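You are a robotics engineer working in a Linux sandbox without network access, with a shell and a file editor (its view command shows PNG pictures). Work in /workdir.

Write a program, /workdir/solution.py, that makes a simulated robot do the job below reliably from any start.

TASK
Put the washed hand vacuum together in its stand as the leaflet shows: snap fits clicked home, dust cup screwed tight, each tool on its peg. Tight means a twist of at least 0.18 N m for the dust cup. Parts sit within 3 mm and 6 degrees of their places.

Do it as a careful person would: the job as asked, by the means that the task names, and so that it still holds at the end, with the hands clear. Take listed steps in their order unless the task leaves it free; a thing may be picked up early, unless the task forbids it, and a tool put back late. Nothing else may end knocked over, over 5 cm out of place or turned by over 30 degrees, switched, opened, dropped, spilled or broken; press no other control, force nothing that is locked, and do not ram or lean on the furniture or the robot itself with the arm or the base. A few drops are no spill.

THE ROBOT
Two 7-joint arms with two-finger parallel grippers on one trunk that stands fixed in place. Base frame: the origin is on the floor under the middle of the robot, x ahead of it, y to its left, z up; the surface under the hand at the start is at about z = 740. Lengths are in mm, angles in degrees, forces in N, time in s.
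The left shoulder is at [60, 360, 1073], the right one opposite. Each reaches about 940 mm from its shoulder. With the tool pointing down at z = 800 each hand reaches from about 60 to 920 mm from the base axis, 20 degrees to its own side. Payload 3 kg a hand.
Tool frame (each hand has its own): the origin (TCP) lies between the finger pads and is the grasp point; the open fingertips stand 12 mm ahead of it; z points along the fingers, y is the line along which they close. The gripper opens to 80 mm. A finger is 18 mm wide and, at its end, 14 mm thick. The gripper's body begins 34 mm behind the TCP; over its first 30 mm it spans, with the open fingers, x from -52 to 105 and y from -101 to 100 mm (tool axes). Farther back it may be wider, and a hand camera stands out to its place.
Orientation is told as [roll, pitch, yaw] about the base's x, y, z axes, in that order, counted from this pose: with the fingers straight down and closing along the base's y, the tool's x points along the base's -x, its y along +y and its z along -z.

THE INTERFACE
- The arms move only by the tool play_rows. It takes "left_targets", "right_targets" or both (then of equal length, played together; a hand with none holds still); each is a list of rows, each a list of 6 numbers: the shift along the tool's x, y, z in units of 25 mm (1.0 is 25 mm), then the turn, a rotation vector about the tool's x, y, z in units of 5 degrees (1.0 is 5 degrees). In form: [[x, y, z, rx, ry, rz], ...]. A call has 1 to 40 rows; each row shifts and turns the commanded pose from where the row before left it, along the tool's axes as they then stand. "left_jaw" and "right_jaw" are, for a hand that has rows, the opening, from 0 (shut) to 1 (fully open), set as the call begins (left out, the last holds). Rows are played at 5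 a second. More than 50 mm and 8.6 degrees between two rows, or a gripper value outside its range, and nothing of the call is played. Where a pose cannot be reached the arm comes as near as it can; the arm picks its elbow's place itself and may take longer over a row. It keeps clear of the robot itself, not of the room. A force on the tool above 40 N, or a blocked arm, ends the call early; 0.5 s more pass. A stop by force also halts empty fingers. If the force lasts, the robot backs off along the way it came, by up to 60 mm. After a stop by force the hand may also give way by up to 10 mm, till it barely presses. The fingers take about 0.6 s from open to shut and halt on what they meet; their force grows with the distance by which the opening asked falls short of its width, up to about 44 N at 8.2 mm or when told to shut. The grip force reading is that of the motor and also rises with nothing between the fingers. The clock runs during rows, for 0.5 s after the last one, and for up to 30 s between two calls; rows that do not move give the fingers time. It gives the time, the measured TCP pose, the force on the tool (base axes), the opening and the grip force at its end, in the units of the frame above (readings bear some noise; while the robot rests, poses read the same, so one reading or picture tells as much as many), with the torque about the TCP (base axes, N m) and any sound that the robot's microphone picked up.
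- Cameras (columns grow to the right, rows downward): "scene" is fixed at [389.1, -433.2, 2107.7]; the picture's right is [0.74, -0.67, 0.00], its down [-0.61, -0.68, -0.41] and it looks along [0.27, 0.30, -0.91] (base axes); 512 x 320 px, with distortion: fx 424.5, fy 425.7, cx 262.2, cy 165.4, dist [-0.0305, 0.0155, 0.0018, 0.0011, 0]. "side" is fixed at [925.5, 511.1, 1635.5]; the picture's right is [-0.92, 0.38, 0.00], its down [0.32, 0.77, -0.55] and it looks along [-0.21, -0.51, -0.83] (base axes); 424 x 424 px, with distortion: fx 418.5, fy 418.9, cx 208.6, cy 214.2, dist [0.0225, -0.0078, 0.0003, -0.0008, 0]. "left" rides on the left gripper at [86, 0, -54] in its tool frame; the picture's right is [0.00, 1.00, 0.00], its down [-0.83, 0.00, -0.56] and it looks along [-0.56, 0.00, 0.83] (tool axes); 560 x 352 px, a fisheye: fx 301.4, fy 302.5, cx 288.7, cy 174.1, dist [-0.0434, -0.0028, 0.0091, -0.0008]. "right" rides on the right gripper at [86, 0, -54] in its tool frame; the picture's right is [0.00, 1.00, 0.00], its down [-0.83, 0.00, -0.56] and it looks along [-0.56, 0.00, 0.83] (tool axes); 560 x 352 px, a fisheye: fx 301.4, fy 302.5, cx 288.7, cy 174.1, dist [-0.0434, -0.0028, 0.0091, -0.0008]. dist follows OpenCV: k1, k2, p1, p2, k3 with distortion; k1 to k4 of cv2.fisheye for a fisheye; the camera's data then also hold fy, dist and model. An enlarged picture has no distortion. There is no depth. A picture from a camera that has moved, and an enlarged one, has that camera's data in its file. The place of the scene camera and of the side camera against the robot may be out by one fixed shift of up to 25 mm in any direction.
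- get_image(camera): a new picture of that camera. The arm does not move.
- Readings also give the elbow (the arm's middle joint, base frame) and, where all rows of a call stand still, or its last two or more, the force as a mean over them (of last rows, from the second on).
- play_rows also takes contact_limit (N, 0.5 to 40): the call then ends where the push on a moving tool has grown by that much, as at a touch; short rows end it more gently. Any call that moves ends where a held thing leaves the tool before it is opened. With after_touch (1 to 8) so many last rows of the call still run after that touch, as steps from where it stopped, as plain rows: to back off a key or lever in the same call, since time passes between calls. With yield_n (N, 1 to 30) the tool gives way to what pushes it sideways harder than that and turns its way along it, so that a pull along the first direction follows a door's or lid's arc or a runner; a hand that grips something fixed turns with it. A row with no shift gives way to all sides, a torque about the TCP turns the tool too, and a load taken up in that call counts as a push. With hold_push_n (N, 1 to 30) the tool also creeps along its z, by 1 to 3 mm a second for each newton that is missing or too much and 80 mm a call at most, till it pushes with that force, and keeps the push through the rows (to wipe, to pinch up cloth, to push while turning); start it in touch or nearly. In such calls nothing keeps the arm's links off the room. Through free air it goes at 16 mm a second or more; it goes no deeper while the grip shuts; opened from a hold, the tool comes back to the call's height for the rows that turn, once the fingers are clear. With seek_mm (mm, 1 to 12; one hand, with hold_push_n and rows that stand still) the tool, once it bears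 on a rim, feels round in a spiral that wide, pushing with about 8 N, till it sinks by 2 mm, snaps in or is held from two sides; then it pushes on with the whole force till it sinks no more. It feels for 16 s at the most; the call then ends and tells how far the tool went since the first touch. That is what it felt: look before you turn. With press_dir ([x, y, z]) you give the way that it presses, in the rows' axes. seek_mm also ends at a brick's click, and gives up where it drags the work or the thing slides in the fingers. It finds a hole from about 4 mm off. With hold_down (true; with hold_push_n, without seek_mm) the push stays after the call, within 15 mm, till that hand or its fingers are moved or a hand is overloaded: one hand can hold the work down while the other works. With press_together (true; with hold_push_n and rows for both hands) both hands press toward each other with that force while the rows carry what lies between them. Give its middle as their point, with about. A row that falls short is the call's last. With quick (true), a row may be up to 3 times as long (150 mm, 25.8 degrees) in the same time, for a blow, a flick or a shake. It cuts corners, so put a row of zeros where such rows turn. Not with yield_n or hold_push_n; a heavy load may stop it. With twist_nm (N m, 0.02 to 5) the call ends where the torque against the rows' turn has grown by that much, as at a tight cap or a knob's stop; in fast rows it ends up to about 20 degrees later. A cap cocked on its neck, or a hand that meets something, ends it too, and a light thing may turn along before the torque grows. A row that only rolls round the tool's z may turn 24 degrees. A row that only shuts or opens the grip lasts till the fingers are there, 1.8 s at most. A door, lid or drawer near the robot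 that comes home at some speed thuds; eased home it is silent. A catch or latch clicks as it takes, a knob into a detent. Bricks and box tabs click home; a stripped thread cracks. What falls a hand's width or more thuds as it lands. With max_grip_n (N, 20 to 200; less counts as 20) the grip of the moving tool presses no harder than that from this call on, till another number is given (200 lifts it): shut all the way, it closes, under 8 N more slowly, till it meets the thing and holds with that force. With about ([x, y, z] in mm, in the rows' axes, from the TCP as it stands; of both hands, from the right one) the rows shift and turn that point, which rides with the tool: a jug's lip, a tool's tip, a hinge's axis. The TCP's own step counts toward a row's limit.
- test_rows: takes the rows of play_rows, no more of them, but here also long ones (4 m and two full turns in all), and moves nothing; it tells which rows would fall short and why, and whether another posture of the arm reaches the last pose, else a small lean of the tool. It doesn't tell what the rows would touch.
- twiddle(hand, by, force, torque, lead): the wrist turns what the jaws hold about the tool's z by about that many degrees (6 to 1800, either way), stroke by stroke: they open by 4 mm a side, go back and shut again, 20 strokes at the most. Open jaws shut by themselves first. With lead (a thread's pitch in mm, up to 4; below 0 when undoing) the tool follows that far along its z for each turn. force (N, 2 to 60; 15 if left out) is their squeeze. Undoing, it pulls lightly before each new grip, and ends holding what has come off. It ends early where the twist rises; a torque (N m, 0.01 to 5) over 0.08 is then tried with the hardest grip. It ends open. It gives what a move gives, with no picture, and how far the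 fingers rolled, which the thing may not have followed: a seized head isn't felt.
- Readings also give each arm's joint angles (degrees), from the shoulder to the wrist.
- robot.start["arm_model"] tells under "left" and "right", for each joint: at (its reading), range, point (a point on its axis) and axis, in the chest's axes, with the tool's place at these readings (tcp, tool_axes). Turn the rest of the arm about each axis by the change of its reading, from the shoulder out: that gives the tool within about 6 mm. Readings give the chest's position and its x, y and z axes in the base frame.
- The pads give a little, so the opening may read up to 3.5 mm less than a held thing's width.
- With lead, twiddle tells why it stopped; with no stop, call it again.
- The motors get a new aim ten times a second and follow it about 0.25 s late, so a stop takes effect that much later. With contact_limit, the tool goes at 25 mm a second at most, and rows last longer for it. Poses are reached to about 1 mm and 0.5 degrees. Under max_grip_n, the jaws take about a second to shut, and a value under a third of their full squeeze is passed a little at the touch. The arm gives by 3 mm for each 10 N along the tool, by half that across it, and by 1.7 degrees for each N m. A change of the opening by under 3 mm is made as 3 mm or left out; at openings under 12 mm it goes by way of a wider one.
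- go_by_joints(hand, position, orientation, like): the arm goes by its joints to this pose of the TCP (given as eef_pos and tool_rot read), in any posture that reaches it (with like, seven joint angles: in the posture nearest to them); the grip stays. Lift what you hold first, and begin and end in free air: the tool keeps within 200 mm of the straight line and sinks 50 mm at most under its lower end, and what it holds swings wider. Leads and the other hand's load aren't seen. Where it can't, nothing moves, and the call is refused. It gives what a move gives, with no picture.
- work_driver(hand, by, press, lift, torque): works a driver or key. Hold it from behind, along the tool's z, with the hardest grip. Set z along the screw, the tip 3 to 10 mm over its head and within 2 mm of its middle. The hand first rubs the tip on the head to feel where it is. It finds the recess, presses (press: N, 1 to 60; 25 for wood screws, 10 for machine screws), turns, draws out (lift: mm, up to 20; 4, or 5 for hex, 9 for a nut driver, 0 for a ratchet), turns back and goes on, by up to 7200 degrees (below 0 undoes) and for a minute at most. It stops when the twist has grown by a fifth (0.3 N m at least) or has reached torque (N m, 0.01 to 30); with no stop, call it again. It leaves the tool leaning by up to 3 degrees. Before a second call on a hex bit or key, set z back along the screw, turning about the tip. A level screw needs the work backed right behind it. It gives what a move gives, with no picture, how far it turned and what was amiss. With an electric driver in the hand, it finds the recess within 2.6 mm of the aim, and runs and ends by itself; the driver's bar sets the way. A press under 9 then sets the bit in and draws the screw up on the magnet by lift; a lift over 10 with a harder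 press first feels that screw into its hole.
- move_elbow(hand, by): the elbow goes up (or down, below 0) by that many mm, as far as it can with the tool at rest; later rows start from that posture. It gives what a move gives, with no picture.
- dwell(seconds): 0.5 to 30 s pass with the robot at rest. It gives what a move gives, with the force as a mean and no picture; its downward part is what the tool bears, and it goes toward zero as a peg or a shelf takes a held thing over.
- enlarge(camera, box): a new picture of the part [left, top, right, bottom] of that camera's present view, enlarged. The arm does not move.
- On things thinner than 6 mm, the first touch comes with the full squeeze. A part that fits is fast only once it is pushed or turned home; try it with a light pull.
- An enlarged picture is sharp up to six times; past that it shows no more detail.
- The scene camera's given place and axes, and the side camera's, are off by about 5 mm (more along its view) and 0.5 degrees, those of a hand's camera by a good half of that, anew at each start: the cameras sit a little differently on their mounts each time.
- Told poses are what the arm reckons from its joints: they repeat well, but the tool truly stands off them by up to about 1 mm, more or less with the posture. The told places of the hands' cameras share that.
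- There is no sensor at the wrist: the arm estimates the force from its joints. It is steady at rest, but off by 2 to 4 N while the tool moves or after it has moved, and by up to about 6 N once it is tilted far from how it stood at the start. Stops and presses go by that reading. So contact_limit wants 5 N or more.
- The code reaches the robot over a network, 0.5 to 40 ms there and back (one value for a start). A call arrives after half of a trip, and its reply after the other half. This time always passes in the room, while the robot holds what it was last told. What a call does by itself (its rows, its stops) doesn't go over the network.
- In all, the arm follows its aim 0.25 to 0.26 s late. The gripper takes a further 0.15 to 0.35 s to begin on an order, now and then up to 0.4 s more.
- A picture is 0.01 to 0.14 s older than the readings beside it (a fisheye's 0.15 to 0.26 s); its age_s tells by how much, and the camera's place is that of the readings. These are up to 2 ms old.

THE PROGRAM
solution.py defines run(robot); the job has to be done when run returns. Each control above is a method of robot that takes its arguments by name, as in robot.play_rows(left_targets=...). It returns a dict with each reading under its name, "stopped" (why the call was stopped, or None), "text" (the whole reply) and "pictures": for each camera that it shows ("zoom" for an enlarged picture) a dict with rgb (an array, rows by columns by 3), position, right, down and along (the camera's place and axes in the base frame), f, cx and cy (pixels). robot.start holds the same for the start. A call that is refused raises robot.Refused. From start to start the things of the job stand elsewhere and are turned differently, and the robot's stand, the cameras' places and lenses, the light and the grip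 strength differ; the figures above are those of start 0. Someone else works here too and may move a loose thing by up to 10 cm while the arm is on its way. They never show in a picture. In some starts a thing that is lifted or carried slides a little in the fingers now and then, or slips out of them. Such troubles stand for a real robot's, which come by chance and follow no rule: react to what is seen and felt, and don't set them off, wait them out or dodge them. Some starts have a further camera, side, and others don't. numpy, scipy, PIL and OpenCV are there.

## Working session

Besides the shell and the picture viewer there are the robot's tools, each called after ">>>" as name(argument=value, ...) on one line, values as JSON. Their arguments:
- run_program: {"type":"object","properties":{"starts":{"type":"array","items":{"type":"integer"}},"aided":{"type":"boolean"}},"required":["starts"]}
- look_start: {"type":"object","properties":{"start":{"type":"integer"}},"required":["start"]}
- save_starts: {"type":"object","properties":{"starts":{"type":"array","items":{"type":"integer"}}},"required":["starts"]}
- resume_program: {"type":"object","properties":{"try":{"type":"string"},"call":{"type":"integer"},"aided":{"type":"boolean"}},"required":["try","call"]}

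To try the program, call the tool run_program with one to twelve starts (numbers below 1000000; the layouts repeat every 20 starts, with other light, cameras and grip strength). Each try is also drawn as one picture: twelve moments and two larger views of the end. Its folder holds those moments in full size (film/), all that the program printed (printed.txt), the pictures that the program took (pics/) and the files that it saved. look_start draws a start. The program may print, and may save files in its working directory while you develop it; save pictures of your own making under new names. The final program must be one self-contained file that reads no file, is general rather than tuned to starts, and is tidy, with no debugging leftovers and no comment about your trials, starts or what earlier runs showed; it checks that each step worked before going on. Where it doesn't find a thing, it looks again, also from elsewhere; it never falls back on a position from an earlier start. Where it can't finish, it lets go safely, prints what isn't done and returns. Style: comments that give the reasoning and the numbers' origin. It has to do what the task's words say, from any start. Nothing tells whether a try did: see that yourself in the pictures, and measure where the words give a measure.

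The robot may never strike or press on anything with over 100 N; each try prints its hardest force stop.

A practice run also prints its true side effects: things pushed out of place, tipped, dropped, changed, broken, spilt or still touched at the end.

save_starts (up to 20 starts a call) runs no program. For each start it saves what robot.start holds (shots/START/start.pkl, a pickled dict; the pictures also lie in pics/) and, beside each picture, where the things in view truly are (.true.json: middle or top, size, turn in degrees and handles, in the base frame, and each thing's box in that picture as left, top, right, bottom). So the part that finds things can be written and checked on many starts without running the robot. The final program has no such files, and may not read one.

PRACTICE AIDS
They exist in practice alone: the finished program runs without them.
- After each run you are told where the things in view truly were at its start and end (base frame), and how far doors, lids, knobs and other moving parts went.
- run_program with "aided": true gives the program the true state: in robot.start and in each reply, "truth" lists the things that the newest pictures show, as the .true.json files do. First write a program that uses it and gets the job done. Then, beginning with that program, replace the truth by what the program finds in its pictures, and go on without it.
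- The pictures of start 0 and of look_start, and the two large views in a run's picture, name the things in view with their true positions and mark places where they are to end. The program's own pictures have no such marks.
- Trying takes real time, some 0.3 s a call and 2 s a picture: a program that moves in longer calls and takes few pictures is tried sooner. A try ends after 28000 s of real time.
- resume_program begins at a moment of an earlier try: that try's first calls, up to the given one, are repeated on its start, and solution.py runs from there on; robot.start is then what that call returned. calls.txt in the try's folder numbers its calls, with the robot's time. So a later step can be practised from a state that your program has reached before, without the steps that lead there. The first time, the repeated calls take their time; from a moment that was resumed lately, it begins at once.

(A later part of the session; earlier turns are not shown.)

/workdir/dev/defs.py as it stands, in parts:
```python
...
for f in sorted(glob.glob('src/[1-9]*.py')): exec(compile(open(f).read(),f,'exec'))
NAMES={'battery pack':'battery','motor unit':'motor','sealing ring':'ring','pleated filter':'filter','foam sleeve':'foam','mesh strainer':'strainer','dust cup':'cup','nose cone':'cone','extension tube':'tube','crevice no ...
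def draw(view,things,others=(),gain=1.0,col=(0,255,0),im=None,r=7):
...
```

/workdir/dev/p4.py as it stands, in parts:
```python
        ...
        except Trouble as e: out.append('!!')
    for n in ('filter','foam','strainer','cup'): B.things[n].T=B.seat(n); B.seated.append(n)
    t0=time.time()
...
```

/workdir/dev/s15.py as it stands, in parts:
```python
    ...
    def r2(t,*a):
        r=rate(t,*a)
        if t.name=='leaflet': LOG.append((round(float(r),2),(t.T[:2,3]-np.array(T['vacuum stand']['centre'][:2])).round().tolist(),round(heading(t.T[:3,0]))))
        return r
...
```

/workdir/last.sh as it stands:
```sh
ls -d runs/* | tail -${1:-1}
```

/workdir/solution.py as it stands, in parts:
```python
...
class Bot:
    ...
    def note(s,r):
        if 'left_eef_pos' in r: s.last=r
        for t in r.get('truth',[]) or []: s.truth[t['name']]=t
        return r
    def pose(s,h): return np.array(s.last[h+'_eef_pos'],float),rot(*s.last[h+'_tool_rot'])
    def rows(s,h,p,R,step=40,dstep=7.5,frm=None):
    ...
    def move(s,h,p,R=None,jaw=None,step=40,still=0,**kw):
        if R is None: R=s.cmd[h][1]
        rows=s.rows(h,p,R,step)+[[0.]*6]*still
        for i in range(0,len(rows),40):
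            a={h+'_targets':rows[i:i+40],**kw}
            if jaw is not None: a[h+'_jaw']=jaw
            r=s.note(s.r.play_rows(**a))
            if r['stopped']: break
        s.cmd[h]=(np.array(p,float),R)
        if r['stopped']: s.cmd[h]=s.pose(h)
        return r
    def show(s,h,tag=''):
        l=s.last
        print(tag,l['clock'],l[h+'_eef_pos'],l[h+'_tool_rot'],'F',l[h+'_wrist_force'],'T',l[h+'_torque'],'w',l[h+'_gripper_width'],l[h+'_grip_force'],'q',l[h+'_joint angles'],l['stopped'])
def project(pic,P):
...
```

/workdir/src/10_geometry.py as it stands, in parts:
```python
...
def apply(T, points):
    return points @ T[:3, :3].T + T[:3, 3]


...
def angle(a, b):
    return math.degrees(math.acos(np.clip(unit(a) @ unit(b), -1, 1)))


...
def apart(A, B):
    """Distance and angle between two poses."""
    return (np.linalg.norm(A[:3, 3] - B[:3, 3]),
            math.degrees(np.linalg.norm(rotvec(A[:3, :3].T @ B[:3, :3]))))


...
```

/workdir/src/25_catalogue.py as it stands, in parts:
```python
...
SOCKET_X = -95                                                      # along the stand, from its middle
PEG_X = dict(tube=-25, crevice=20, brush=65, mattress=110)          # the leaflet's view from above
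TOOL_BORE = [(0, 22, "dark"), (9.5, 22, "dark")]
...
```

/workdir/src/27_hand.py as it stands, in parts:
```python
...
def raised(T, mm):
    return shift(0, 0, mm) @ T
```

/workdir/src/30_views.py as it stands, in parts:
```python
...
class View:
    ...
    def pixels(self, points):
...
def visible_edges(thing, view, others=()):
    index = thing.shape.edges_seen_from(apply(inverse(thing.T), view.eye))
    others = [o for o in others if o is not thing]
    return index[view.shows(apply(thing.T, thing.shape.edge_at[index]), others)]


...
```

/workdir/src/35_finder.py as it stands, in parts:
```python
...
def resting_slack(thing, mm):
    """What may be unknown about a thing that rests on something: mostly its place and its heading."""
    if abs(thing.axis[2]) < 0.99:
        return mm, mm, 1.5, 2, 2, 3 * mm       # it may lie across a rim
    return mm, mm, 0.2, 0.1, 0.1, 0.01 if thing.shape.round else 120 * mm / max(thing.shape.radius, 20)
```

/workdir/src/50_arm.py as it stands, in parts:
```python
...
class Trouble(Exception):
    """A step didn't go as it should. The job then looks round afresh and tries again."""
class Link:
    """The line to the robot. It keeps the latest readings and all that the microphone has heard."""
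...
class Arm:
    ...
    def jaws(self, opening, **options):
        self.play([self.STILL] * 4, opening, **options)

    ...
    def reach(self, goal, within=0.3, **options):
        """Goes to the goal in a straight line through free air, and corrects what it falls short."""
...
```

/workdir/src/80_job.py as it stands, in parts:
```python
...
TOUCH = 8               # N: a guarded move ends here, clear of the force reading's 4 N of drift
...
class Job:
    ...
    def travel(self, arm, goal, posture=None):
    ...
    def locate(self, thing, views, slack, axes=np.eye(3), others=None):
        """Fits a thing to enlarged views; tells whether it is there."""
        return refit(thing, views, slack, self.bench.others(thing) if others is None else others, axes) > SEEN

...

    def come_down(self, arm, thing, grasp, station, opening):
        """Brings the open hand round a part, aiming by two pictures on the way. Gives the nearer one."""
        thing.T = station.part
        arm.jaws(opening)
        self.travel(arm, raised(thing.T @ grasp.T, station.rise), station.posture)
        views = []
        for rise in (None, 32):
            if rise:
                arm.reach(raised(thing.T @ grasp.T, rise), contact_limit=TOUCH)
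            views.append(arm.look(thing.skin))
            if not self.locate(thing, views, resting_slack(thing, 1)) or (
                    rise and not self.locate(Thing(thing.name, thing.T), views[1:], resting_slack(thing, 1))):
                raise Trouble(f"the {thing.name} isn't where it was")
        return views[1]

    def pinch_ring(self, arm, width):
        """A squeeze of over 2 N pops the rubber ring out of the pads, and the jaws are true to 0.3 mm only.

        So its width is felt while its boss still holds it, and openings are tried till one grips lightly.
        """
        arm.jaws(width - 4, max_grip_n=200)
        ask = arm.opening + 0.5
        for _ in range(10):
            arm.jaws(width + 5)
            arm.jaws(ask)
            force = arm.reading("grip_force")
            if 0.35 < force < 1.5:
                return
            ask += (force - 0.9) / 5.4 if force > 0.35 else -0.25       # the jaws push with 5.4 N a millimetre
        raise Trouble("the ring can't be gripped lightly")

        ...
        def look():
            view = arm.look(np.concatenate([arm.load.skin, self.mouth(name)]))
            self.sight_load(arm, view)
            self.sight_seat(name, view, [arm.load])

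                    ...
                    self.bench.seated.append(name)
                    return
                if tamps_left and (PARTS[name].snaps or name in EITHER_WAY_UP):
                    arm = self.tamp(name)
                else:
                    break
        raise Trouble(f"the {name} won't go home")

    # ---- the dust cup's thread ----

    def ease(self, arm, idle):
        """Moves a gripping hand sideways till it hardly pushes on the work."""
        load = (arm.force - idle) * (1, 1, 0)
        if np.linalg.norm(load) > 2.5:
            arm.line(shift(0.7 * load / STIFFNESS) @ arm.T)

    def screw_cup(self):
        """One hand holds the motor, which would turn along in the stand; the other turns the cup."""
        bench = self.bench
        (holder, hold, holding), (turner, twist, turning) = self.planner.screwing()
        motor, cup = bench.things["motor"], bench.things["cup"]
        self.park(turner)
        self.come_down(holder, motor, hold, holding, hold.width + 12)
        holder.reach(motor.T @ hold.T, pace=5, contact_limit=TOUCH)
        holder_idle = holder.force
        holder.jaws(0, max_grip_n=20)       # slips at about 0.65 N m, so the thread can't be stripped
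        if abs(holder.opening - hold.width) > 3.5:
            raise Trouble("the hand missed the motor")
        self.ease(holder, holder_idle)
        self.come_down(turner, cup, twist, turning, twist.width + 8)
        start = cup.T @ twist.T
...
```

```bash
cd /workdir; python - <<'E'
p='src/80_job.py'; s=open(p).read()
a=s.index('    def come_down'); b=s.index('    def pinch_ring')
s=s[:a]+'''    def come_down(self, arm, thing, grasp, station, opening, rises=None):
        """Brings the open hand down over a part, aiming by two pictures on the way. Gives the nearer one."""
        thing.T = station.part
        arm.jaws(opening)
        self.travel(arm, raised(thing.T @ grasp.T, station.rise), station.posture)
        views = []
        for rise in rises or (station.rise, 32):
            arm.reach(raised(thing.T @ grasp.T, rise), within=1, contact_limit=TOUCH)
            views.append(arm.look(thing.skin))
            if not all(self.locate(thing, some, resting_slack(thing, 1)) for some in (views[-1:], views)[:len(views)]):
                raise Trouble(f"the {thing.name} isn't where it was")
        return views[-1]

'''+s[b:]
s=s.replace("self.come_down(holder, motor, hold, holding, hold.width + 12)","self.come_down(holder, motor, hold, holding, hold.width + 12, (24, 0))      # from higher up, the cup hides it")
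open(p,'w').write(s)
E
cat > src/00_head.py <<'E'
"""Puts the hand vacuum together in its stand, in the order of the leaflet."""
E
cat > dev/debug.py <<'E'

# ---- debug ----
import time as _time, traceback as _tb, pickle as _pk
_NAMES={'battery pack':'battery','motor unit':'motor','sealing ring':'ring','pleated filter':'filter','foam sleeve':'foam','mesh strainer':'strainer','dust cup':'cup','nose cone':'cone','extension tube':'tube','crevice nozzle':'crevice','dusting brush':'brush','mattress nozzle':'mattress','vacuum stand':'stand'}
_truth={}; _n=[0,0]; _f=[None]; _job=[None]
def _log(*a):
    if _f[0] is None: _f[0]=open('log.txt','w')
    print(*a,file=_f[0],flush=True)
def _r(v,d=1): return np.round(np.asarray(v,float),d).tolist()
_call=Link.call
def _dcall(self,control,**a):
    _n[0]+=1
    try: r=_call(self,control,**a)
    except Trouble as e: _log(_n[0],control,'REFUSED',e,a); raise
    for t in r.get('truth') or []: _truth[_NAMES.get(t['name'])]=t
    if 'left_eef_pos' in r:
        h=a.get('hand') or ('left' if 'left_targets' in a else 'right')
        extra=[l for l in r['text'].split('\n') if l.startswith('heard')]
        _log(_n[0],control[:4],h[0],'n%d'%len(a.get(h+'_targets',[])),r[h+'_eef_pos'],_r(r[h+'_tool_rot'],1),'F',r[h+'_wrist_force'],'Tz',r[h+'_torque'][2],'w',r[h+'_gripper_width'],r[h+'_grip_force'],(r['stopped'] or '')[:110],*extra, *([_r(np.array(r[h+'_joint angles'])-a['like'],0)] if 'like' in a and np.abs(np.array(r[h+'_joint angles'])-a['like']).max()>5 else []))
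    return r
Link.call=_dcall
_refit=refit
def refit(thing,views,slack,others=(),axes=np.eye(3)):
    T0=thing.T; c0=thing.centre
    share=_refit(thing,views,slack,others,axes); _n[1]+=1
    t=_truth.get(thing.name)
    _log('   fit',_n[1],thing.name,'share %.2f'%share,'at',_r(thing.centre),'tilt %.1f'%angle(thing.axis,Z),'moved',_r(thing.centre-c0),'%.1f deg'%apart(T0,thing.T)[1],*(['| truth',_r(t['centre'],0),t['tilt'],'err',_r(thing.centre-t['centre'])] if t else []))
    v=views[-1]; im=(255*(v.rgb[...,::-1]/255.)**.7).astype(np.uint8).copy()
    for u,w in v.pixels(apply(thing.T,thing.shape.edge_at[visible_edges(thing,v,others)]))[::2]: cv2.circle(im,(int(round(u*16)),int(round(w*16))),12,(0,255,0),-1,cv2.LINE_AA,4)
    cv2.putText(im,'%d %s %.2f'%(_n[1],thing.name,share),(5,20),0,.7,(0,255,255),2)
    cv2.imwrite('fit%03d.jpg'%_n[1],im)
    _pk.dump((thing.name,T0,thing.T,[(cv2.imencode('.png',v.rgb)[1],{k:x for k,x in v.picture.items() if k!='rgb'},v.mount.T,v.tool,v.opening) for v in views],slack,[(o.name,o.T) for o in others if o is not thing],axes,t),open('fit%03d.pkl'%_n[1],'wb'))
    return share
def _wrap(name):
    f=getattr(Job,name)
    def g(self,*a,**k):
        _job[0]=self
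        _log('>>',name,*[x if isinstance(x,str) else x.side for x in a if isinstance(x,(str,Arm))],*['cost %.1f rise %d %d grasp %s'%(x.cost,x.source.rise,x.target.rise,_r(np.r_[x.grasp.T[:3,3],x.grasp.T[:3,2]],2)) for x in a if isinstance(x,Move)],'cpu %.0f'%_time.process_time())
        try: r=f(self,*a,**k)
        except Trouble as e: _log('!! TROUBLE in',name,e); raise
        if isinstance(r,(bool,np.bool_)): _log('<<',name,r)
        if name=='survey':
            for n,t in self.bench.things.items(): _log('   map',n,_r(t.centre),round(angle(t.axis,Z)),*([_r(t.centre-_truth[n]['centre'])] if n in _truth else []))
        if name in('survey','install','screw_cup'):
            _pk.dump((_n[0],{k:(t.name,t.T) for k,t in self.bench.things.items()},self.bench.seated,[a.mount.T for a in self.arms],self.tight),open('state%04d.pkl'%_n[0],'wb'))
        return r
    setattr(Job,name,g)
for _m in 'survey take put_down insert press tamp sits_home install screw_cup recover'.split(): _wrap(_m)
E
cat > build.sh <<'E'
#!/bin/bash
cd /workdir
python - "$@" <<'P'
import glob,sys
parts=[open(f).read().strip('\n') for f in sorted(glob.glob('src/[0-9]*.py'))]
s=parts[0]+'\n'+'\n\n\n'.join(parts[1:])+'\n'
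for extra in sys.argv[1:]: s+=open('dev/%s.py'%extra).read()
compile(s,'solution.py','exec'); open('solution.py','w').write(s)
P
E
chmod +x build.sh; ./build.sh debug; wc -l solution.py
```

```text
1751 solution.py
```

>>> run_program(starts=[9], aided=true)

```text
start 9: the program ran to its end; ended at 1110 s after 695 calls; force stops 0; side effects: none; picture: runs/025_start9/film.png
truly, at the start (base frame, mm): battery pack middle [753.0, 224.0, 780.0], turned -95.0 degrees; sealing ring middle [660.0, 132.0, 760.0], turned -95.0 degrees; foam sleeve middle [580.0, 255.0, 764.0], turned 1.0 degrees; mesh strainer middle [741.0, 94.0, 768.0], turned -128.0 degrees; extension tube middle [630.0, -443.0, 796.0], turned -173.0 degrees; crevice nozzle middle [605.0, -345.0, 788.0], turned -176.0 degrees; dusting brush middle [576.0, -460.0, 772.0], turned 41.0 degrees; mattress nozzle middle [679.0, -407.0, 775.0], turned -30.0 degrees; motor unit middle [669.0, 232.0, 787.0], turned -95.0 degrees; pleated filter middle [740.0, 171.0, 758.0], turned -101.0 degrees; dust cup middle [746.0, -368.0, 782.0], turned -87.0 degrees; nose cone middle [767.0, -435.0, 765.0], turned -81.0 degrees; vacuum parts tray middle [664.0, 182.0, 751.0], turned -95.0 degrees; nozzle tray middle [664.0, -423.0, 745.0], turned -87.0 degrees; vacuum stand middle [678.0, -130.0, 763.0], turned -90.0 degrees
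truly, at the end (base frame, mm): battery pack middle [678.0, -34.0, 794.0], turned -95.0 degrees; sealing ring middle [678.0, -34.0, 876.0], turned -96.0 degrees; foam sleeve middle [595.0, 190.0, 764.0], turned 1.0 degrees; mesh strainer middle [761.0, -197.0, 760.0], turned -168.0 degrees; extension tube middle [630.0, -443.0, 796.0], turned -173.0 degrees; crevice nozzle middle [605.0, -345.0, 788.0], turned -176.0 degrees; dusting brush middle [576.0, -460.0, 772.0], turned 41.0 degrees; mattress nozzle middle [679.0, -407.0, 775.0], turned -30.0 degrees; motor unit middle [678.0, -34.0, 859.0], turned -111.0 degrees; pleated filter middle [678.0, -34.0, 908.0], turned 63.0 degrees; dust cup middle [746.0, -368.0, 782.0], turned -87.0 degrees; nose cone middle [767.0, -435.0, 765.0], turned -81.0 degrees; nozzle tray middle [664.0, -423.0, 745.0], turned -87.0 degrees
the foam isn't where it was
the strainer isn't where it was
no hand can get at the strainer
no hand can get at the strainer
no hand can get at the strainer
no hand can get at the strainer
Not done: the strainer isn't in its place; the cup isn't in its place; the cone isn't in its place; the mattress isn't in its place; the brush isn't in its place; the crevice isn't in its place; the tube isn't in its place; the cup isn't screwed tight
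```

```bash
cd /workdir; d=$(./last.sh); grep -v '^[0-9]* go_b' $d/log.txt | cut -c1-190 | head -150
```

```text
>> survey cpu 1
3 play l n4 [420.6, 420.6, 1060.2] [0.0, 0.0, 0.3] F [0.1, -1.5, 0.7] Tz 0.11 w 80.0 0.1 
5 play r n4 [420.1, -420.1, 1059.8] [-0.1, 0.2, 0.1] F [-0.3, -0.7, 0.4] Tz -0.02 w 80.0 0.1 
8 play l n4 [699.6, 450.0, 1021.3] [0.1, 0.2, -89.8] F [0.2, 0.2, 0.9] Tz 0.0 w 80.0 0.0 
11 play l n4 [720.1, 181.0, 1020.3] [0.1, -0.1, -90.0] F [0.4, -0.8, 1.6] Tz 0.12 w 80.0 0.1 
15 play l n4 [640.6, 99.4, 1020.1] [0.1, -0.3, -0.3] F [-0.5, 0.1, 0.3] Tz 0.1 w 80.0 0.0 
19 play l n4 [719.9, 31.1, 1020.6] [-0.3, 0.2, 90.3] F [0.3, 0.3, 1.4] Tz 0.12 w 80.0 0.1 
22 play l n4 [699.4, 249.9, 1020.0] [0.3, 0.1, 90.3] F [-1.0, 0.0, 1.5] Tz 0.09 w 80.0 0.1 
26 play l n4 [579.7, 349.1, 1019.9] [0.0, -0.2, 0.1] F [0.7, -0.3, 0.2] Tz -0.1 w 80.0 0.0 
30 play l n4 [419.1, 421.2, 1060.8] [0.0, -0.1, 0.1] F [0.8, -1.3, -0.2] Tz 0.02 w 80.0 0.0 
33 play r n4 [699.6, -450.2, 1020.1] [0.1, 0.0, 89.9] F [0.4, -1.1, -1.1] Tz 0.02 w 80.0 0.1 
36 play r n4 [720.0, -181.2, 1019.8] [0.1, 0.0, 89.9] F [-0.3, -0.1, -1.4] Tz -0.11 w 80.0 0.0 
40 play r n4 [639.9, -100.5, 1019.6] [0.4, -0.1, -0.1] F [0.7, -1.6, -0.2] Tz -0.23 w 80.0 0.1 
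44 play r n4 [720.0, -30.1, 1020.1] [-0.1, -0.1, -89.9] F [0.2, -1.6, 0.8] Tz -0.01 w 80.0 0.1 
47 play r n4 [699.9, -249.7, 1019.9] [0.4, 0.0, -89.9] F [0.3, -0.7, -1.3] Tz -0.07 w 80.0 0.1 
51 play r n4 [580.0, -350.1, 1019.3] [-0.1, -0.1, -0.3] F [0.8, -0.9, 0.0] Tz -0.04 w 80.0 0.1 
55 play r n4 [420.3, -420.0, 1059.8] [-0.2, 0.2, 0.1] F [-0.8, 0.0, -0.5] Tz 0.01 w 80.0 0.0 
   map stand [677.7, -130.1, 763.0] 0 [-0.3, -0.1, -0.0]
   map first tray [663.3, -423.0, 745.0] 0
   map second tray [664.5, 181.6, 745.0] 0
   map leaflet [918.0, -118.2, 869.3] 60
   map crevice [604.0, -345.2, 788.8] 0 [-1.0, -0.2, 0.8]
   map mattress [678.7, -407.2, 775.3] 0 [-0.3, -0.2, 0.3]
   map tube [629.8, -443.8, 796.4] 0 [-0.2, -0.8, 0.4]
   map brush [575.0, -459.9, 772.1] 0 [-1.0, 0.1, 0.1]
   map ring [659.7, 132.0, 760.4] 0 [-0.3, 0.0, 0.4]
   map filter [740.3, 171.2, 758.7] 90 [0.3, 0.2, 0.7]
   map strainer [740.5, 93.4, 768.5] 0 [-0.5, -0.6, 0.5]
   map foam [580.3, 254.6, 764.6] 0 [0.3, -0.4, 0.6]
   map motor [668.4, 231.5, 788.1] 0 [-0.6, -0.5, 1.1]
   map cone [766.3, -435.6, 765.2] 0 [-0.7, -0.6, 0.2]
   map cup [745.8, -368.4, 782.3] 0 [-0.2, -0.4, 0.3]
   map battery [753.2, 223.9, 780.1] 0 [0.2, -0.1, 0.1]
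   map boss [659.1, 132.2, 753.9] 0
>> install battery cpu 24
>> take battery cost 0.0 rise 130 130 grasp [0.0, 0.0, 52.0, 0.0, 0.0, -1.0] cpu 24
56 play l n4 [418.7, 421.1, 1060.2] [-0.2, 0.3, 0.1] F [1.4, -0.5, 0.7] Tz 0.09 w 59.0 0.0 
60 play l n4 [753.5, 224.2, 928.8] [0.0, 0.1, -30.1] F [-0.6, -0.4, 0.6] Tz -0.03 w 59.0 0.1 
   fit 1 battery share 0.73 at [753.6, 224.0, 780.3] tilt 0.1 moved [0.4, 0.1, 0.2] 0.0 deg | truth [753.0, 224.0, 780.0] 0 err [0.6, 0.0, 0.3]
62 play l n8 [754.1, 224.1, 829.9] [0.2, -0.3, -29.7] F [0.2, 0.6, 1.3] Tz 0.17 w 59.0 0.1 
   fit 2 battery share 0.77 at [753.4, 224.5, 781.0] tilt 0.1 moved [-0.2, 0.5, 0.7] 0.0 deg | truth [753.0, 224.0, 780.0] 0 err [0.4, 0.5, 1.0]
   fit 3 battery share 0.74 at [753.3, 224.4, 781.1] tilt 0.1 moved [-0.1, -0.2, 0.1] 0.0 deg | truth [753.0, 224.0, 780.0] 0 err [0.3, 0.4, 1.1]
64 play l n10 [753.8, 223.8, 799.4] [0.2, -0.3, -29.7] F [0.2, -0.8, 1.9] Tz 0.02 w 59.0 0.1 
65 play l n4 [753.5, 224.6, 799.5] [-0.1, 0.4, -30.2] F [0.6, -0.7, 1.5] Tz 0.05 w 59.0 0.1 
66 play l n4 [753.4, 224.6, 798.5] [-0.1, 0.4, -30.2] F [0.6, -0.6, 1.4] Tz 0.02 w 59.0 0.0 
67 play l n4 [753.4, 223.8, 798.9] [0.2, -0.2, -29.7] F [0.1, -0.2, 1.4] Tz 0.03 w 59.0 0.1 
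68 play l n4 [753.5, 223.9, 798.9] [0.1, -0.2, -29.7] F [-0.3, -0.2, 2.0] Tz 0.03 w 48.6 29.9 
69 play l n10 [752.9, 224.3, 813.4] [0.1, -0.2, -29.7] F [-1.1, -1.0, -1.8] Tz 0.1 w 48.6 30.0 
70 play l n9 [753.4, 223.6, 928.6] [0.1, -0.2, -29.7] F [-1.5, 0.1, -0.4] Tz 0.15 w 48.6 30.1 
   fit 4 battery share 0.82 at [753.4, 223.6, 910.9] tilt 0.4 moved [-0.1, 0.0, 0.3] 0.2 deg | truth [753.0, 223.0, 910.0] 0 err [0.4, 0.6, 0.9]
<< take True
>> insert left cpu 25
73 play l n4 [676.5, -37.3, 941.3] [0.1, 0.1, -30.1] F [-0.5, -0.2, -0.3] Tz 0.0 w 48.6 29.9 
74 play l n4 [678.3, -35.3, 941.4] [0.3, 0.5, -30.1] F [-1.2, -0.8, -0.4] Tz -0.06 w 48.6 30.5 
   fit 5 battery share 0.80 at [678.3, -35.3, 923.6] tilt 0.2 moved [0.2, -0.2, -0.2] 0.1 deg | truth [678.0, -35.0, 923.0] 1 err [0.3, -0.3, 0.6]
   fit 6 stand share 0.53 at [678.5, -130.0, 763.0] tilt 0.2 moved [0.7, 0.1, 0.1] 0.2 deg | truth [678.0, -130.0, 763.0] 0 err [0.5, 0.0, 0.0]
76 play l n8 [678.4, -35.1, 843.3] [0.0, 0.1, -30.1] F [-0.4, 0.4, 0.7] Tz 0.17 w 48.6 30.0 
77 play l n4 [678.7, -35.3, 843.6] [-0.2, 0.8, -30.1] F [-0.1, 0.4, -0.1] Tz 0.17 w 48.6 29.4 
78 play l n4 [678.5, -35.0, 843.4] [0.4, 0.2, -30.0] F [-0.2, 0.3, -0.1] Tz 0.18 w 48.6 30.2 
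79 play l n4 [678.8, -34.8, 843.6] [-0.1, 0.4, -30.0] F [-0.5, 0.5, -0.1] Tz 0.09 w 48.6 30.0 
   fit 7 battery share 0.79 at [678.7, -34.8, 825.6] tilt 0.2 moved [-0.0, 0.1, -0.2] 0.1 deg | truth [678.0, -35.0, 825.0] 1 err [0.7, 0.2, 0.6]
   fit 8 stand share 0.62 at [678.5, -129.9, 763.1] tilt 0.1 moved [0.0, 0.0, 0.0] 0.3 deg | truth [678.0, -130.0, 763.0] 0 err [0.5, 0.1, 0.1]
81 play l n4 [678.8, -34.8, 840.9] [-0.1, 0.4, -30.0] F [-0.2, 0.7, 0.2] Tz 0.1 w 48.6 30.1 
82 play l n4 [678.7, -34.8, 840.5] [0.4, 0.2, -30.0] F [-0.4, 1.2, -0.6] Tz 0.08 w 48.6 30.2 
83 play l n4 [679.2, -35.4, 841.0] [-0.1, 0.4, -30.0] F [-0.7, 1.4, -1.1] Tz 0.11 w 48.6 29.9 
84 play l n4 [678.7, -34.7, 841.2] [-0.1, 0.4, -30.0] F [-0.4, 1.2, -1.5] Tz 0.08 w 48.6 29.4 
85 play l n23 [678.9, -34.8, 813.0] [0.3, 0.1, -30.0] F [-1.2, 1.5, 3.6] Tz 0.1 w 48.6 29.8 
>> press left cpu 26
86 play l n4 [678.9, -34.7, 813.0] [0.3, 0.1, -30.0] F [-3.7, 3.4, 9.4] Tz 0.11 w 48.6 29.6 
87 play l n4 [678.8, -34.6, 812.9] [0.1, -0.2, -30.0] F [-3.1, 2.5, 11.9] Tz 0.03 w 48.6 29.9 
88 play l n4 [678.8, -34.8, 812.9] [0.2, -0.1, -29.9] F [-6.0, 3.7, 17.4] Tz 0.0 w 48.6 30.3 
89 play l n4 [678.8, -34.9, 812.9] [0.3, 0.0, -29.9] F [-2.0, 1.9, 5.6] Tz 0.14 w 48.6 30.5 
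90 play l n4 [678.8, -34.9, 812.9] [0.2, 0.0, -29.9] F [-0.2, 1.0, 1.2] Tz 0.11 w 55.5 0.1 
91 play l n10 [679.0, -34.8, 940.6] [0.4, 0.2, -30.3] F [0.6, -0.4, -0.6] Tz 0.08 w 55.5 0.0 
92 play l n4 [678.9, -34.9, 943.7] [0.4, 0.2, -29.8] F [1.0, -0.1, -0.3] Tz -0.02 w 55.5 0.1 
>> sits_home left battery cpu 26
   fit 9 battery share 0.81 at [678.9, -34.7, 795.0] tilt 0.1 moved [-0.0, 0.3, 1.1] 0.1 deg | truth [679.0, -35.0, 794.0] 0 err [-0.1, 0.3, 1.0]
<< sits_home True
>> install motor cpu 26
>> take motor cost 0.0 rise 130 48 grasp [0.0, 0.0, 54.0, 0.0, 0.0, -1.0] cpu 26
94 play l n4 [678.8, -34.9, 943.6] [0.4, 0.2, -29.8] F [1.1, -0.1, -0.2] Tz -0.01 w 58.6 0.0 
97 play l n4 [669.7, 232.7, 930.9] [0.0, -0.1, -14.7] F [-0.5, 0.3, 0.4] Tz 0.06 w 58.6 0.1 
98 play l n4 [668.2, 231.3, 930.9] [-0.4, 0.2, -15.2] F [-0.2, 0.3, 0.4] Tz 0.08 w 58.6 0.0 
   fit 10 motor share 0.74 at [668.6, 232.2, 788.1] tilt 0.0 moved [0.2, 0.7, 0.0] 0.0 deg | truth [669.0, 232.0, 787.0] 0 err [-0.4, 0.2, 1.1]
100 play l n8 [668.8, 233.0, 833.0] [0.4, 0.3, -14.7] F [-0.5, -1.1, 1.2] Tz 0.07 w 58.6 0.0 
   fit 11 motor share 0.76 at [668.2, 232.2, 788.1] tilt 0.0 moved [-0.4, -0.1, -0.0] 0.0 deg | truth [669.0, 232.0, 787.0] 0 err [-0.8, 0.2, 1.1]
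   fit 12 motor share 0.72 at [668.5, 232.2, 788.0] tilt 0.0 moved [0.3, 0.0, -0.1] 0.0 deg | truth [669.0, 232.0, 787.0] 0 err [-0.5, 0.2, 1.0]
102 play l n10 [668.5, 232.4, 801.0] [0.0, 0.0, -15.2] F [-0.1, -0.1, 1.8] Tz -0.06 w 58.6 0.0 
103 play l n4 [668.5, 232.3, 801.0] [-0.1, 0.0, -15.2] F [0.1, -0.1, 2.0] Tz -0.09 w 47.7 29.9 
104 play l n10 [667.8, 232.3, 814.8] [-0.1, 0.0, -15.2] F [-0.8, -0.4, 0.6] Tz 0.04 w 47.7 30.3 
105 play l n9 [668.3, 232.6, 931.5] [-0.1, -0.1, -15.2] F [-1.0, -0.2, -1.3] Tz 0.06 w 47.7 30.3 
   fit 13 motor share 0.78 at [668.4, 232.6, 918.5] tilt 0.2 moved [0.0, 0.1, -0.0] 0.2 deg | truth [669.0, 232.0, 917.0] 0 err [-0.6, 0.6, 1.5]
<< take True
>> insert left cpu 27
110 play l n4 [678.4, -34.4, 919.6] [-0.5, 0.1, -30.5] F [0.2, -0.8, 0.9] Tz 0.11 w 47.7 29.9 
   fit 14 motor share 0.77 at [678.1, -34.7, 906.4] tilt 0.4 moved [-0.3, -0.3, -0.2] 0.1 deg | truth [679.0, -35.0, 906.0] 0 err [-0.9, 0.3, 0.4]
   fit 15 battery share 0.69 at [678.9, -35.0, 794.1] tilt 0.1 moved [0.1, -0.4, 0.2] 0.0 deg | truth [679.0, -35.0, 794.0] 0 err [-0.1, -0.0, 0.1]
112 play l n4 [679.5, -34.9, 920.3] [-0.2, 0.0, -30.1] F [-0.1, 0.1, 0.6] Tz 0.11 w 47.7 30.1 
113 play l n5 [679.2, -34.6, 888.2] [-0.2, 0.0, -30.1] F [-1.1, 0.0, 1.1] Tz 0.05 w 47.7 29.6 
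   fit 16 motor share 0.77 at [678.6, -34.7, 875.0] tilt 0.1 moved [-0.3, 0.2, -0.0] 0.0 deg | truth [679.0, -35.0, 874.0] 0 err [-0.4, 0.3, 1.0]
   fit 17 battery share 0.78 at [678.7, -35.0, 794.2] tilt 0.1 moved [-0.3, 0.0, 0.1] 0.0 deg | truth [679.0, -35.0, 794.0] 0 err [-0.3, 0.0, 0.2]
115 play l n4 [679.0, -34.6, 885.4] [-0.2, 0.0, -30.6] F [-0.9, -0.4, 0.4] Tz -0.01 w 47.7 29.7 
116 play l n4 [679.7, -35.4, 885.2] [-0.2, 0.0, -30.1] F [-1.2, 0.2, 0.9] Tz 0.02 w 47.7 30.0 
117 play l n4 [679.0, -34.6, 886.0] [-0.2, 0.0, -30.1] F [-1.0, 0.0, 0.5] Tz 0.05 w 47.7 29.7 
118 play l n4 [679.0, -34.6, 885.5] [-0.2, 0.0, -30.6] F [-1.0, 0.0, 0.3] Tz -0.02 w 47.7 29.8 
119 play l n13 [678.9, -35.2, 874.2] [-0.2, 0.1, -30.1] F [-2.1, 0.5, 6.5] Tz -0.01 w 47.7 30.0 
>> press left snap cpu 28
120 play l n4 [679.0, -35.3, 874.1] [-0.2, 0.1, -30.1] F [-3.7, 1.9, 11.3] Tz -0.01 w 47.7 30.3 
121 play l n4 [678.9, -35.2, 874.1] [-0.2, 0.0, -30.1] F [-3.2, 0.9, 14.3] Tz 0.01 w 47.7 30.0 
122 play l n4 [679.0, -35.2, 874.0] [-0.2, 0.0, -30.2] F [-4.9, 2.0, 19.2] Tz 0.04 w 47.7 30.1 
123 play l n4 [679.1, -35.3, 874.0] [-0.2, 0.0, -30.2] F [-5.6, 2.6, 22.5] Tz 0.03 w 47.7 30.0 
124 play l n4 [678.6, -35.0, 872.9] [-0.1, -0.2, -30.1] F [-4.7, 2.7, 25.7] Tz 0.03 w 47.7 30.2  heard: snap
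125 play l n4 [678.9, -35.0, 873.1] [-0.1, 0.0, -30.1] F [-2.6, 0.7, 8.3] Tz 0.01 w 47.7 29.9 
126 play l n4 [678.9, -34.9, 873.1] [-0.2, 0.0, -30.1] F [-0.8, -0.7, 3.0] Tz 0.07 w 55.7 0.1 
127 play l n6 [679.7, -35.1, 918.0] [-0.2, 0.0, -30.1] F [-1.2, 0.1, 0.8] Tz 0.0 w 55.7 0.2 
128 play l n4 [678.3, -34.8, 920.8] [-0.2, 0.0, -30.1] F [-2.0, 0.3, 1.2] Tz 0.01 w 55.7 0.1 
>> sits_home left motor cpu 28
   fit 18 motor share 0.72 at [678.3, -35.0, 859.9] tilt 0.1 moved [-0.4, 0.0, 0.7] 0.1 deg | truth [678.0, -35.0, 859.0] 0 err [0.3, 0.0, 0.9]
<< sits_home True
>> install ring cpu 28
>> take ring cost 1.0 rise 130 72 grasp [0.0, 0.0, 5.5, 0.0, 0.0, -1.0] cpu 29
130 play l n4 [678.3, -34.8, 920.7] [-0.2, 0.0, -30.1] F [-2.1, 0.3, 1.2] Tz 0.01 w 58.7 0.1 
133 play l n4 [659.6, 132.1, 893.4] [0.3, -0.2, -30.1] F [-0.3, -0.2, 2.2] Tz -0.08 w 58.7 0.0 
   fit 19 ring share 0.86 at [659.7, 132.2, 761.6] tilt 0.1 moved [0.1, 0.1, 1.2] 0.1 deg | truth [660.0, 132.0, 760.0] 0 err [-0.3, 0.2, 1.6]
135 play l n8 [659.8, 132.2, 796.3] [0.3, -0.1, -29.6] F [-1.3, 1.5, 3.5] Tz 0.11 w 58.7 0.0 
   fit 20 ring share 0.82 at [659.4, 132.5, 761.7] tilt 0.1 moved [-0.3, 0.3, 0.1] 0.0 deg | truth [660.0, 132.0, 760.0] 0 err [-0.6, 0.5, 1.7]
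   fit 21 ring share 0.82 at [659.6, 132.3, 761.7] tilt 0.1 moved [0.2, -0.2, -0.0] 0.0 deg | truth [660.0, 132.0, 760.0] 0 err [-0.4, 0.3, 1.7]
137 play l n10 [659.4, 132.3, 764.7] [0.0, 0.0, -30.0] F [-0.7, 0.1, 4.4] Tz 0.19 w 58.7 0.0 
138 play l n4 [659.4, 132.3, 764.8] [0.0, 0.0, -30.0] F [-0.8, 0.2, 4.4] Tz 0.19 w 48.1 14.2 
139 play l n4 [659.4, 132.2, 764.8] [0.0, 0.0, -30.0] F [-0.9, 0.0, 4.3] Tz 0.2 w 54.1 0.0 
140 play l n4 [659.5, 132.3, 764.8] [0.0, 0.0, -30.0] F [-0.7, 0.1, 4.2] Tz 0.19 w 49.1 0.0 
141 play l n4 [659.4, 132.2, 764.8] [0.0, 0.0, -30.0] F [-0.8, 0.2, 4.4] Tz 0.2 w 54.1 0.1 
142 play l n4 [659.4, 132.3, 764.8] [0.0, 0.0, -30.0] F [-0.7, 0.0, 4.3] Tz 0.19 w 48.7 2.2 
143 play l n4 [659.5, 132.3, 764.8] [0.0, 0.0, -30.0] F [-0.8, 0.1, 4.3] Tz 0.19 w 53.7 0.0 
144 play l n4 [659.4, 132.3, 764.8] [0.0, 0.0, -30.0] F [-0.7, 0.1, 4.3] Tz 0.2 w 48.8 0.0 
145 play l n4 [659.4, 132.3, 764.8] [0.0, 0.0, -30.0] F [-0.8, 0.0, 4.4] Tz 0.19 w 53.8 0.0 
146 play l n4 [659.4, 132.3, 764.8] [0.0, 0.0, -30.0] F [-0.9, 0.0, 4.4] Tz 0.19 w 48.8 0.1 
147 play l n4 [659.4, 132.2, 764.8] [0.0, 0.0, -30.0] F [-0.8, 0.1, 4.4] Tz 0.19 w 53.8 0.1 
148 play l n4 [659.4, 132.3, 764.8] [0.0, 0.0, -30.0] F [-0.8, 0.2, 4.4] Tz 0.2 w 48.7 3.2 
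149 play l n4 [659.4, 132.2, 764.8] [0.0, 0.0, -30.0] F [-0.8, 0.1, 4.4] Tz 0.2 w 53.7 0.0 
150 play l n4 [659.4, 132.3, 764.8] [0.0, 0.0, -30.0] F [-0.8, 0.1, 4.2] Tz 0.2 w 48.8 0.2 
151 play l n4 [659.4, 132.2, 764.8] [0.0, 0.0, -30.0] F [-0.8, 0.1, 4.3] Tz 0.2 w 53.8 0.0 
152 play l n4 [659.4, 132.2, 764.8] [0.0, 0.0, -30.0] F [-0.7, 0.0, 4.3] Tz 0.19 w 48.7 2.7 
153 play l n4 [659.4, 132.3, 764.8] [0.0, 0.0, -30.0] F [-0.8, 0.0, 4.1] Tz 0.19 w 53.7 0.1 
154 play l n4 [659.5, 132.3, 764.8] [0.0, 0.0, -30.0] F [-0.8, 0.0, 4.2] Tz 0.19 w 48.8 0.6 
155 play l n10 [659.5, 132.3, 778.5] [0.0, 0.0, -30.0] F [-0.8, 0.2, 1.1] Tz 0.0 w 48.8 0.3 
156 play l n9 [659.5, 132.7, 895.1] [0.0, 0.0, -30.0] F [0.3, -0.7, 1.8] Tz 0.08 w 48.8 0.0 
   fit 22 ring share 0.87 at [659.4, 132.9, 891.8] tilt 0.3 moved [-0.1, 0.2, -0.3] 0.3 deg | truth [660.0, 132.0, 891.0] 0 err [-0.6, 0.9, 0.8]
<< take True
>> insert left cpu 29
```

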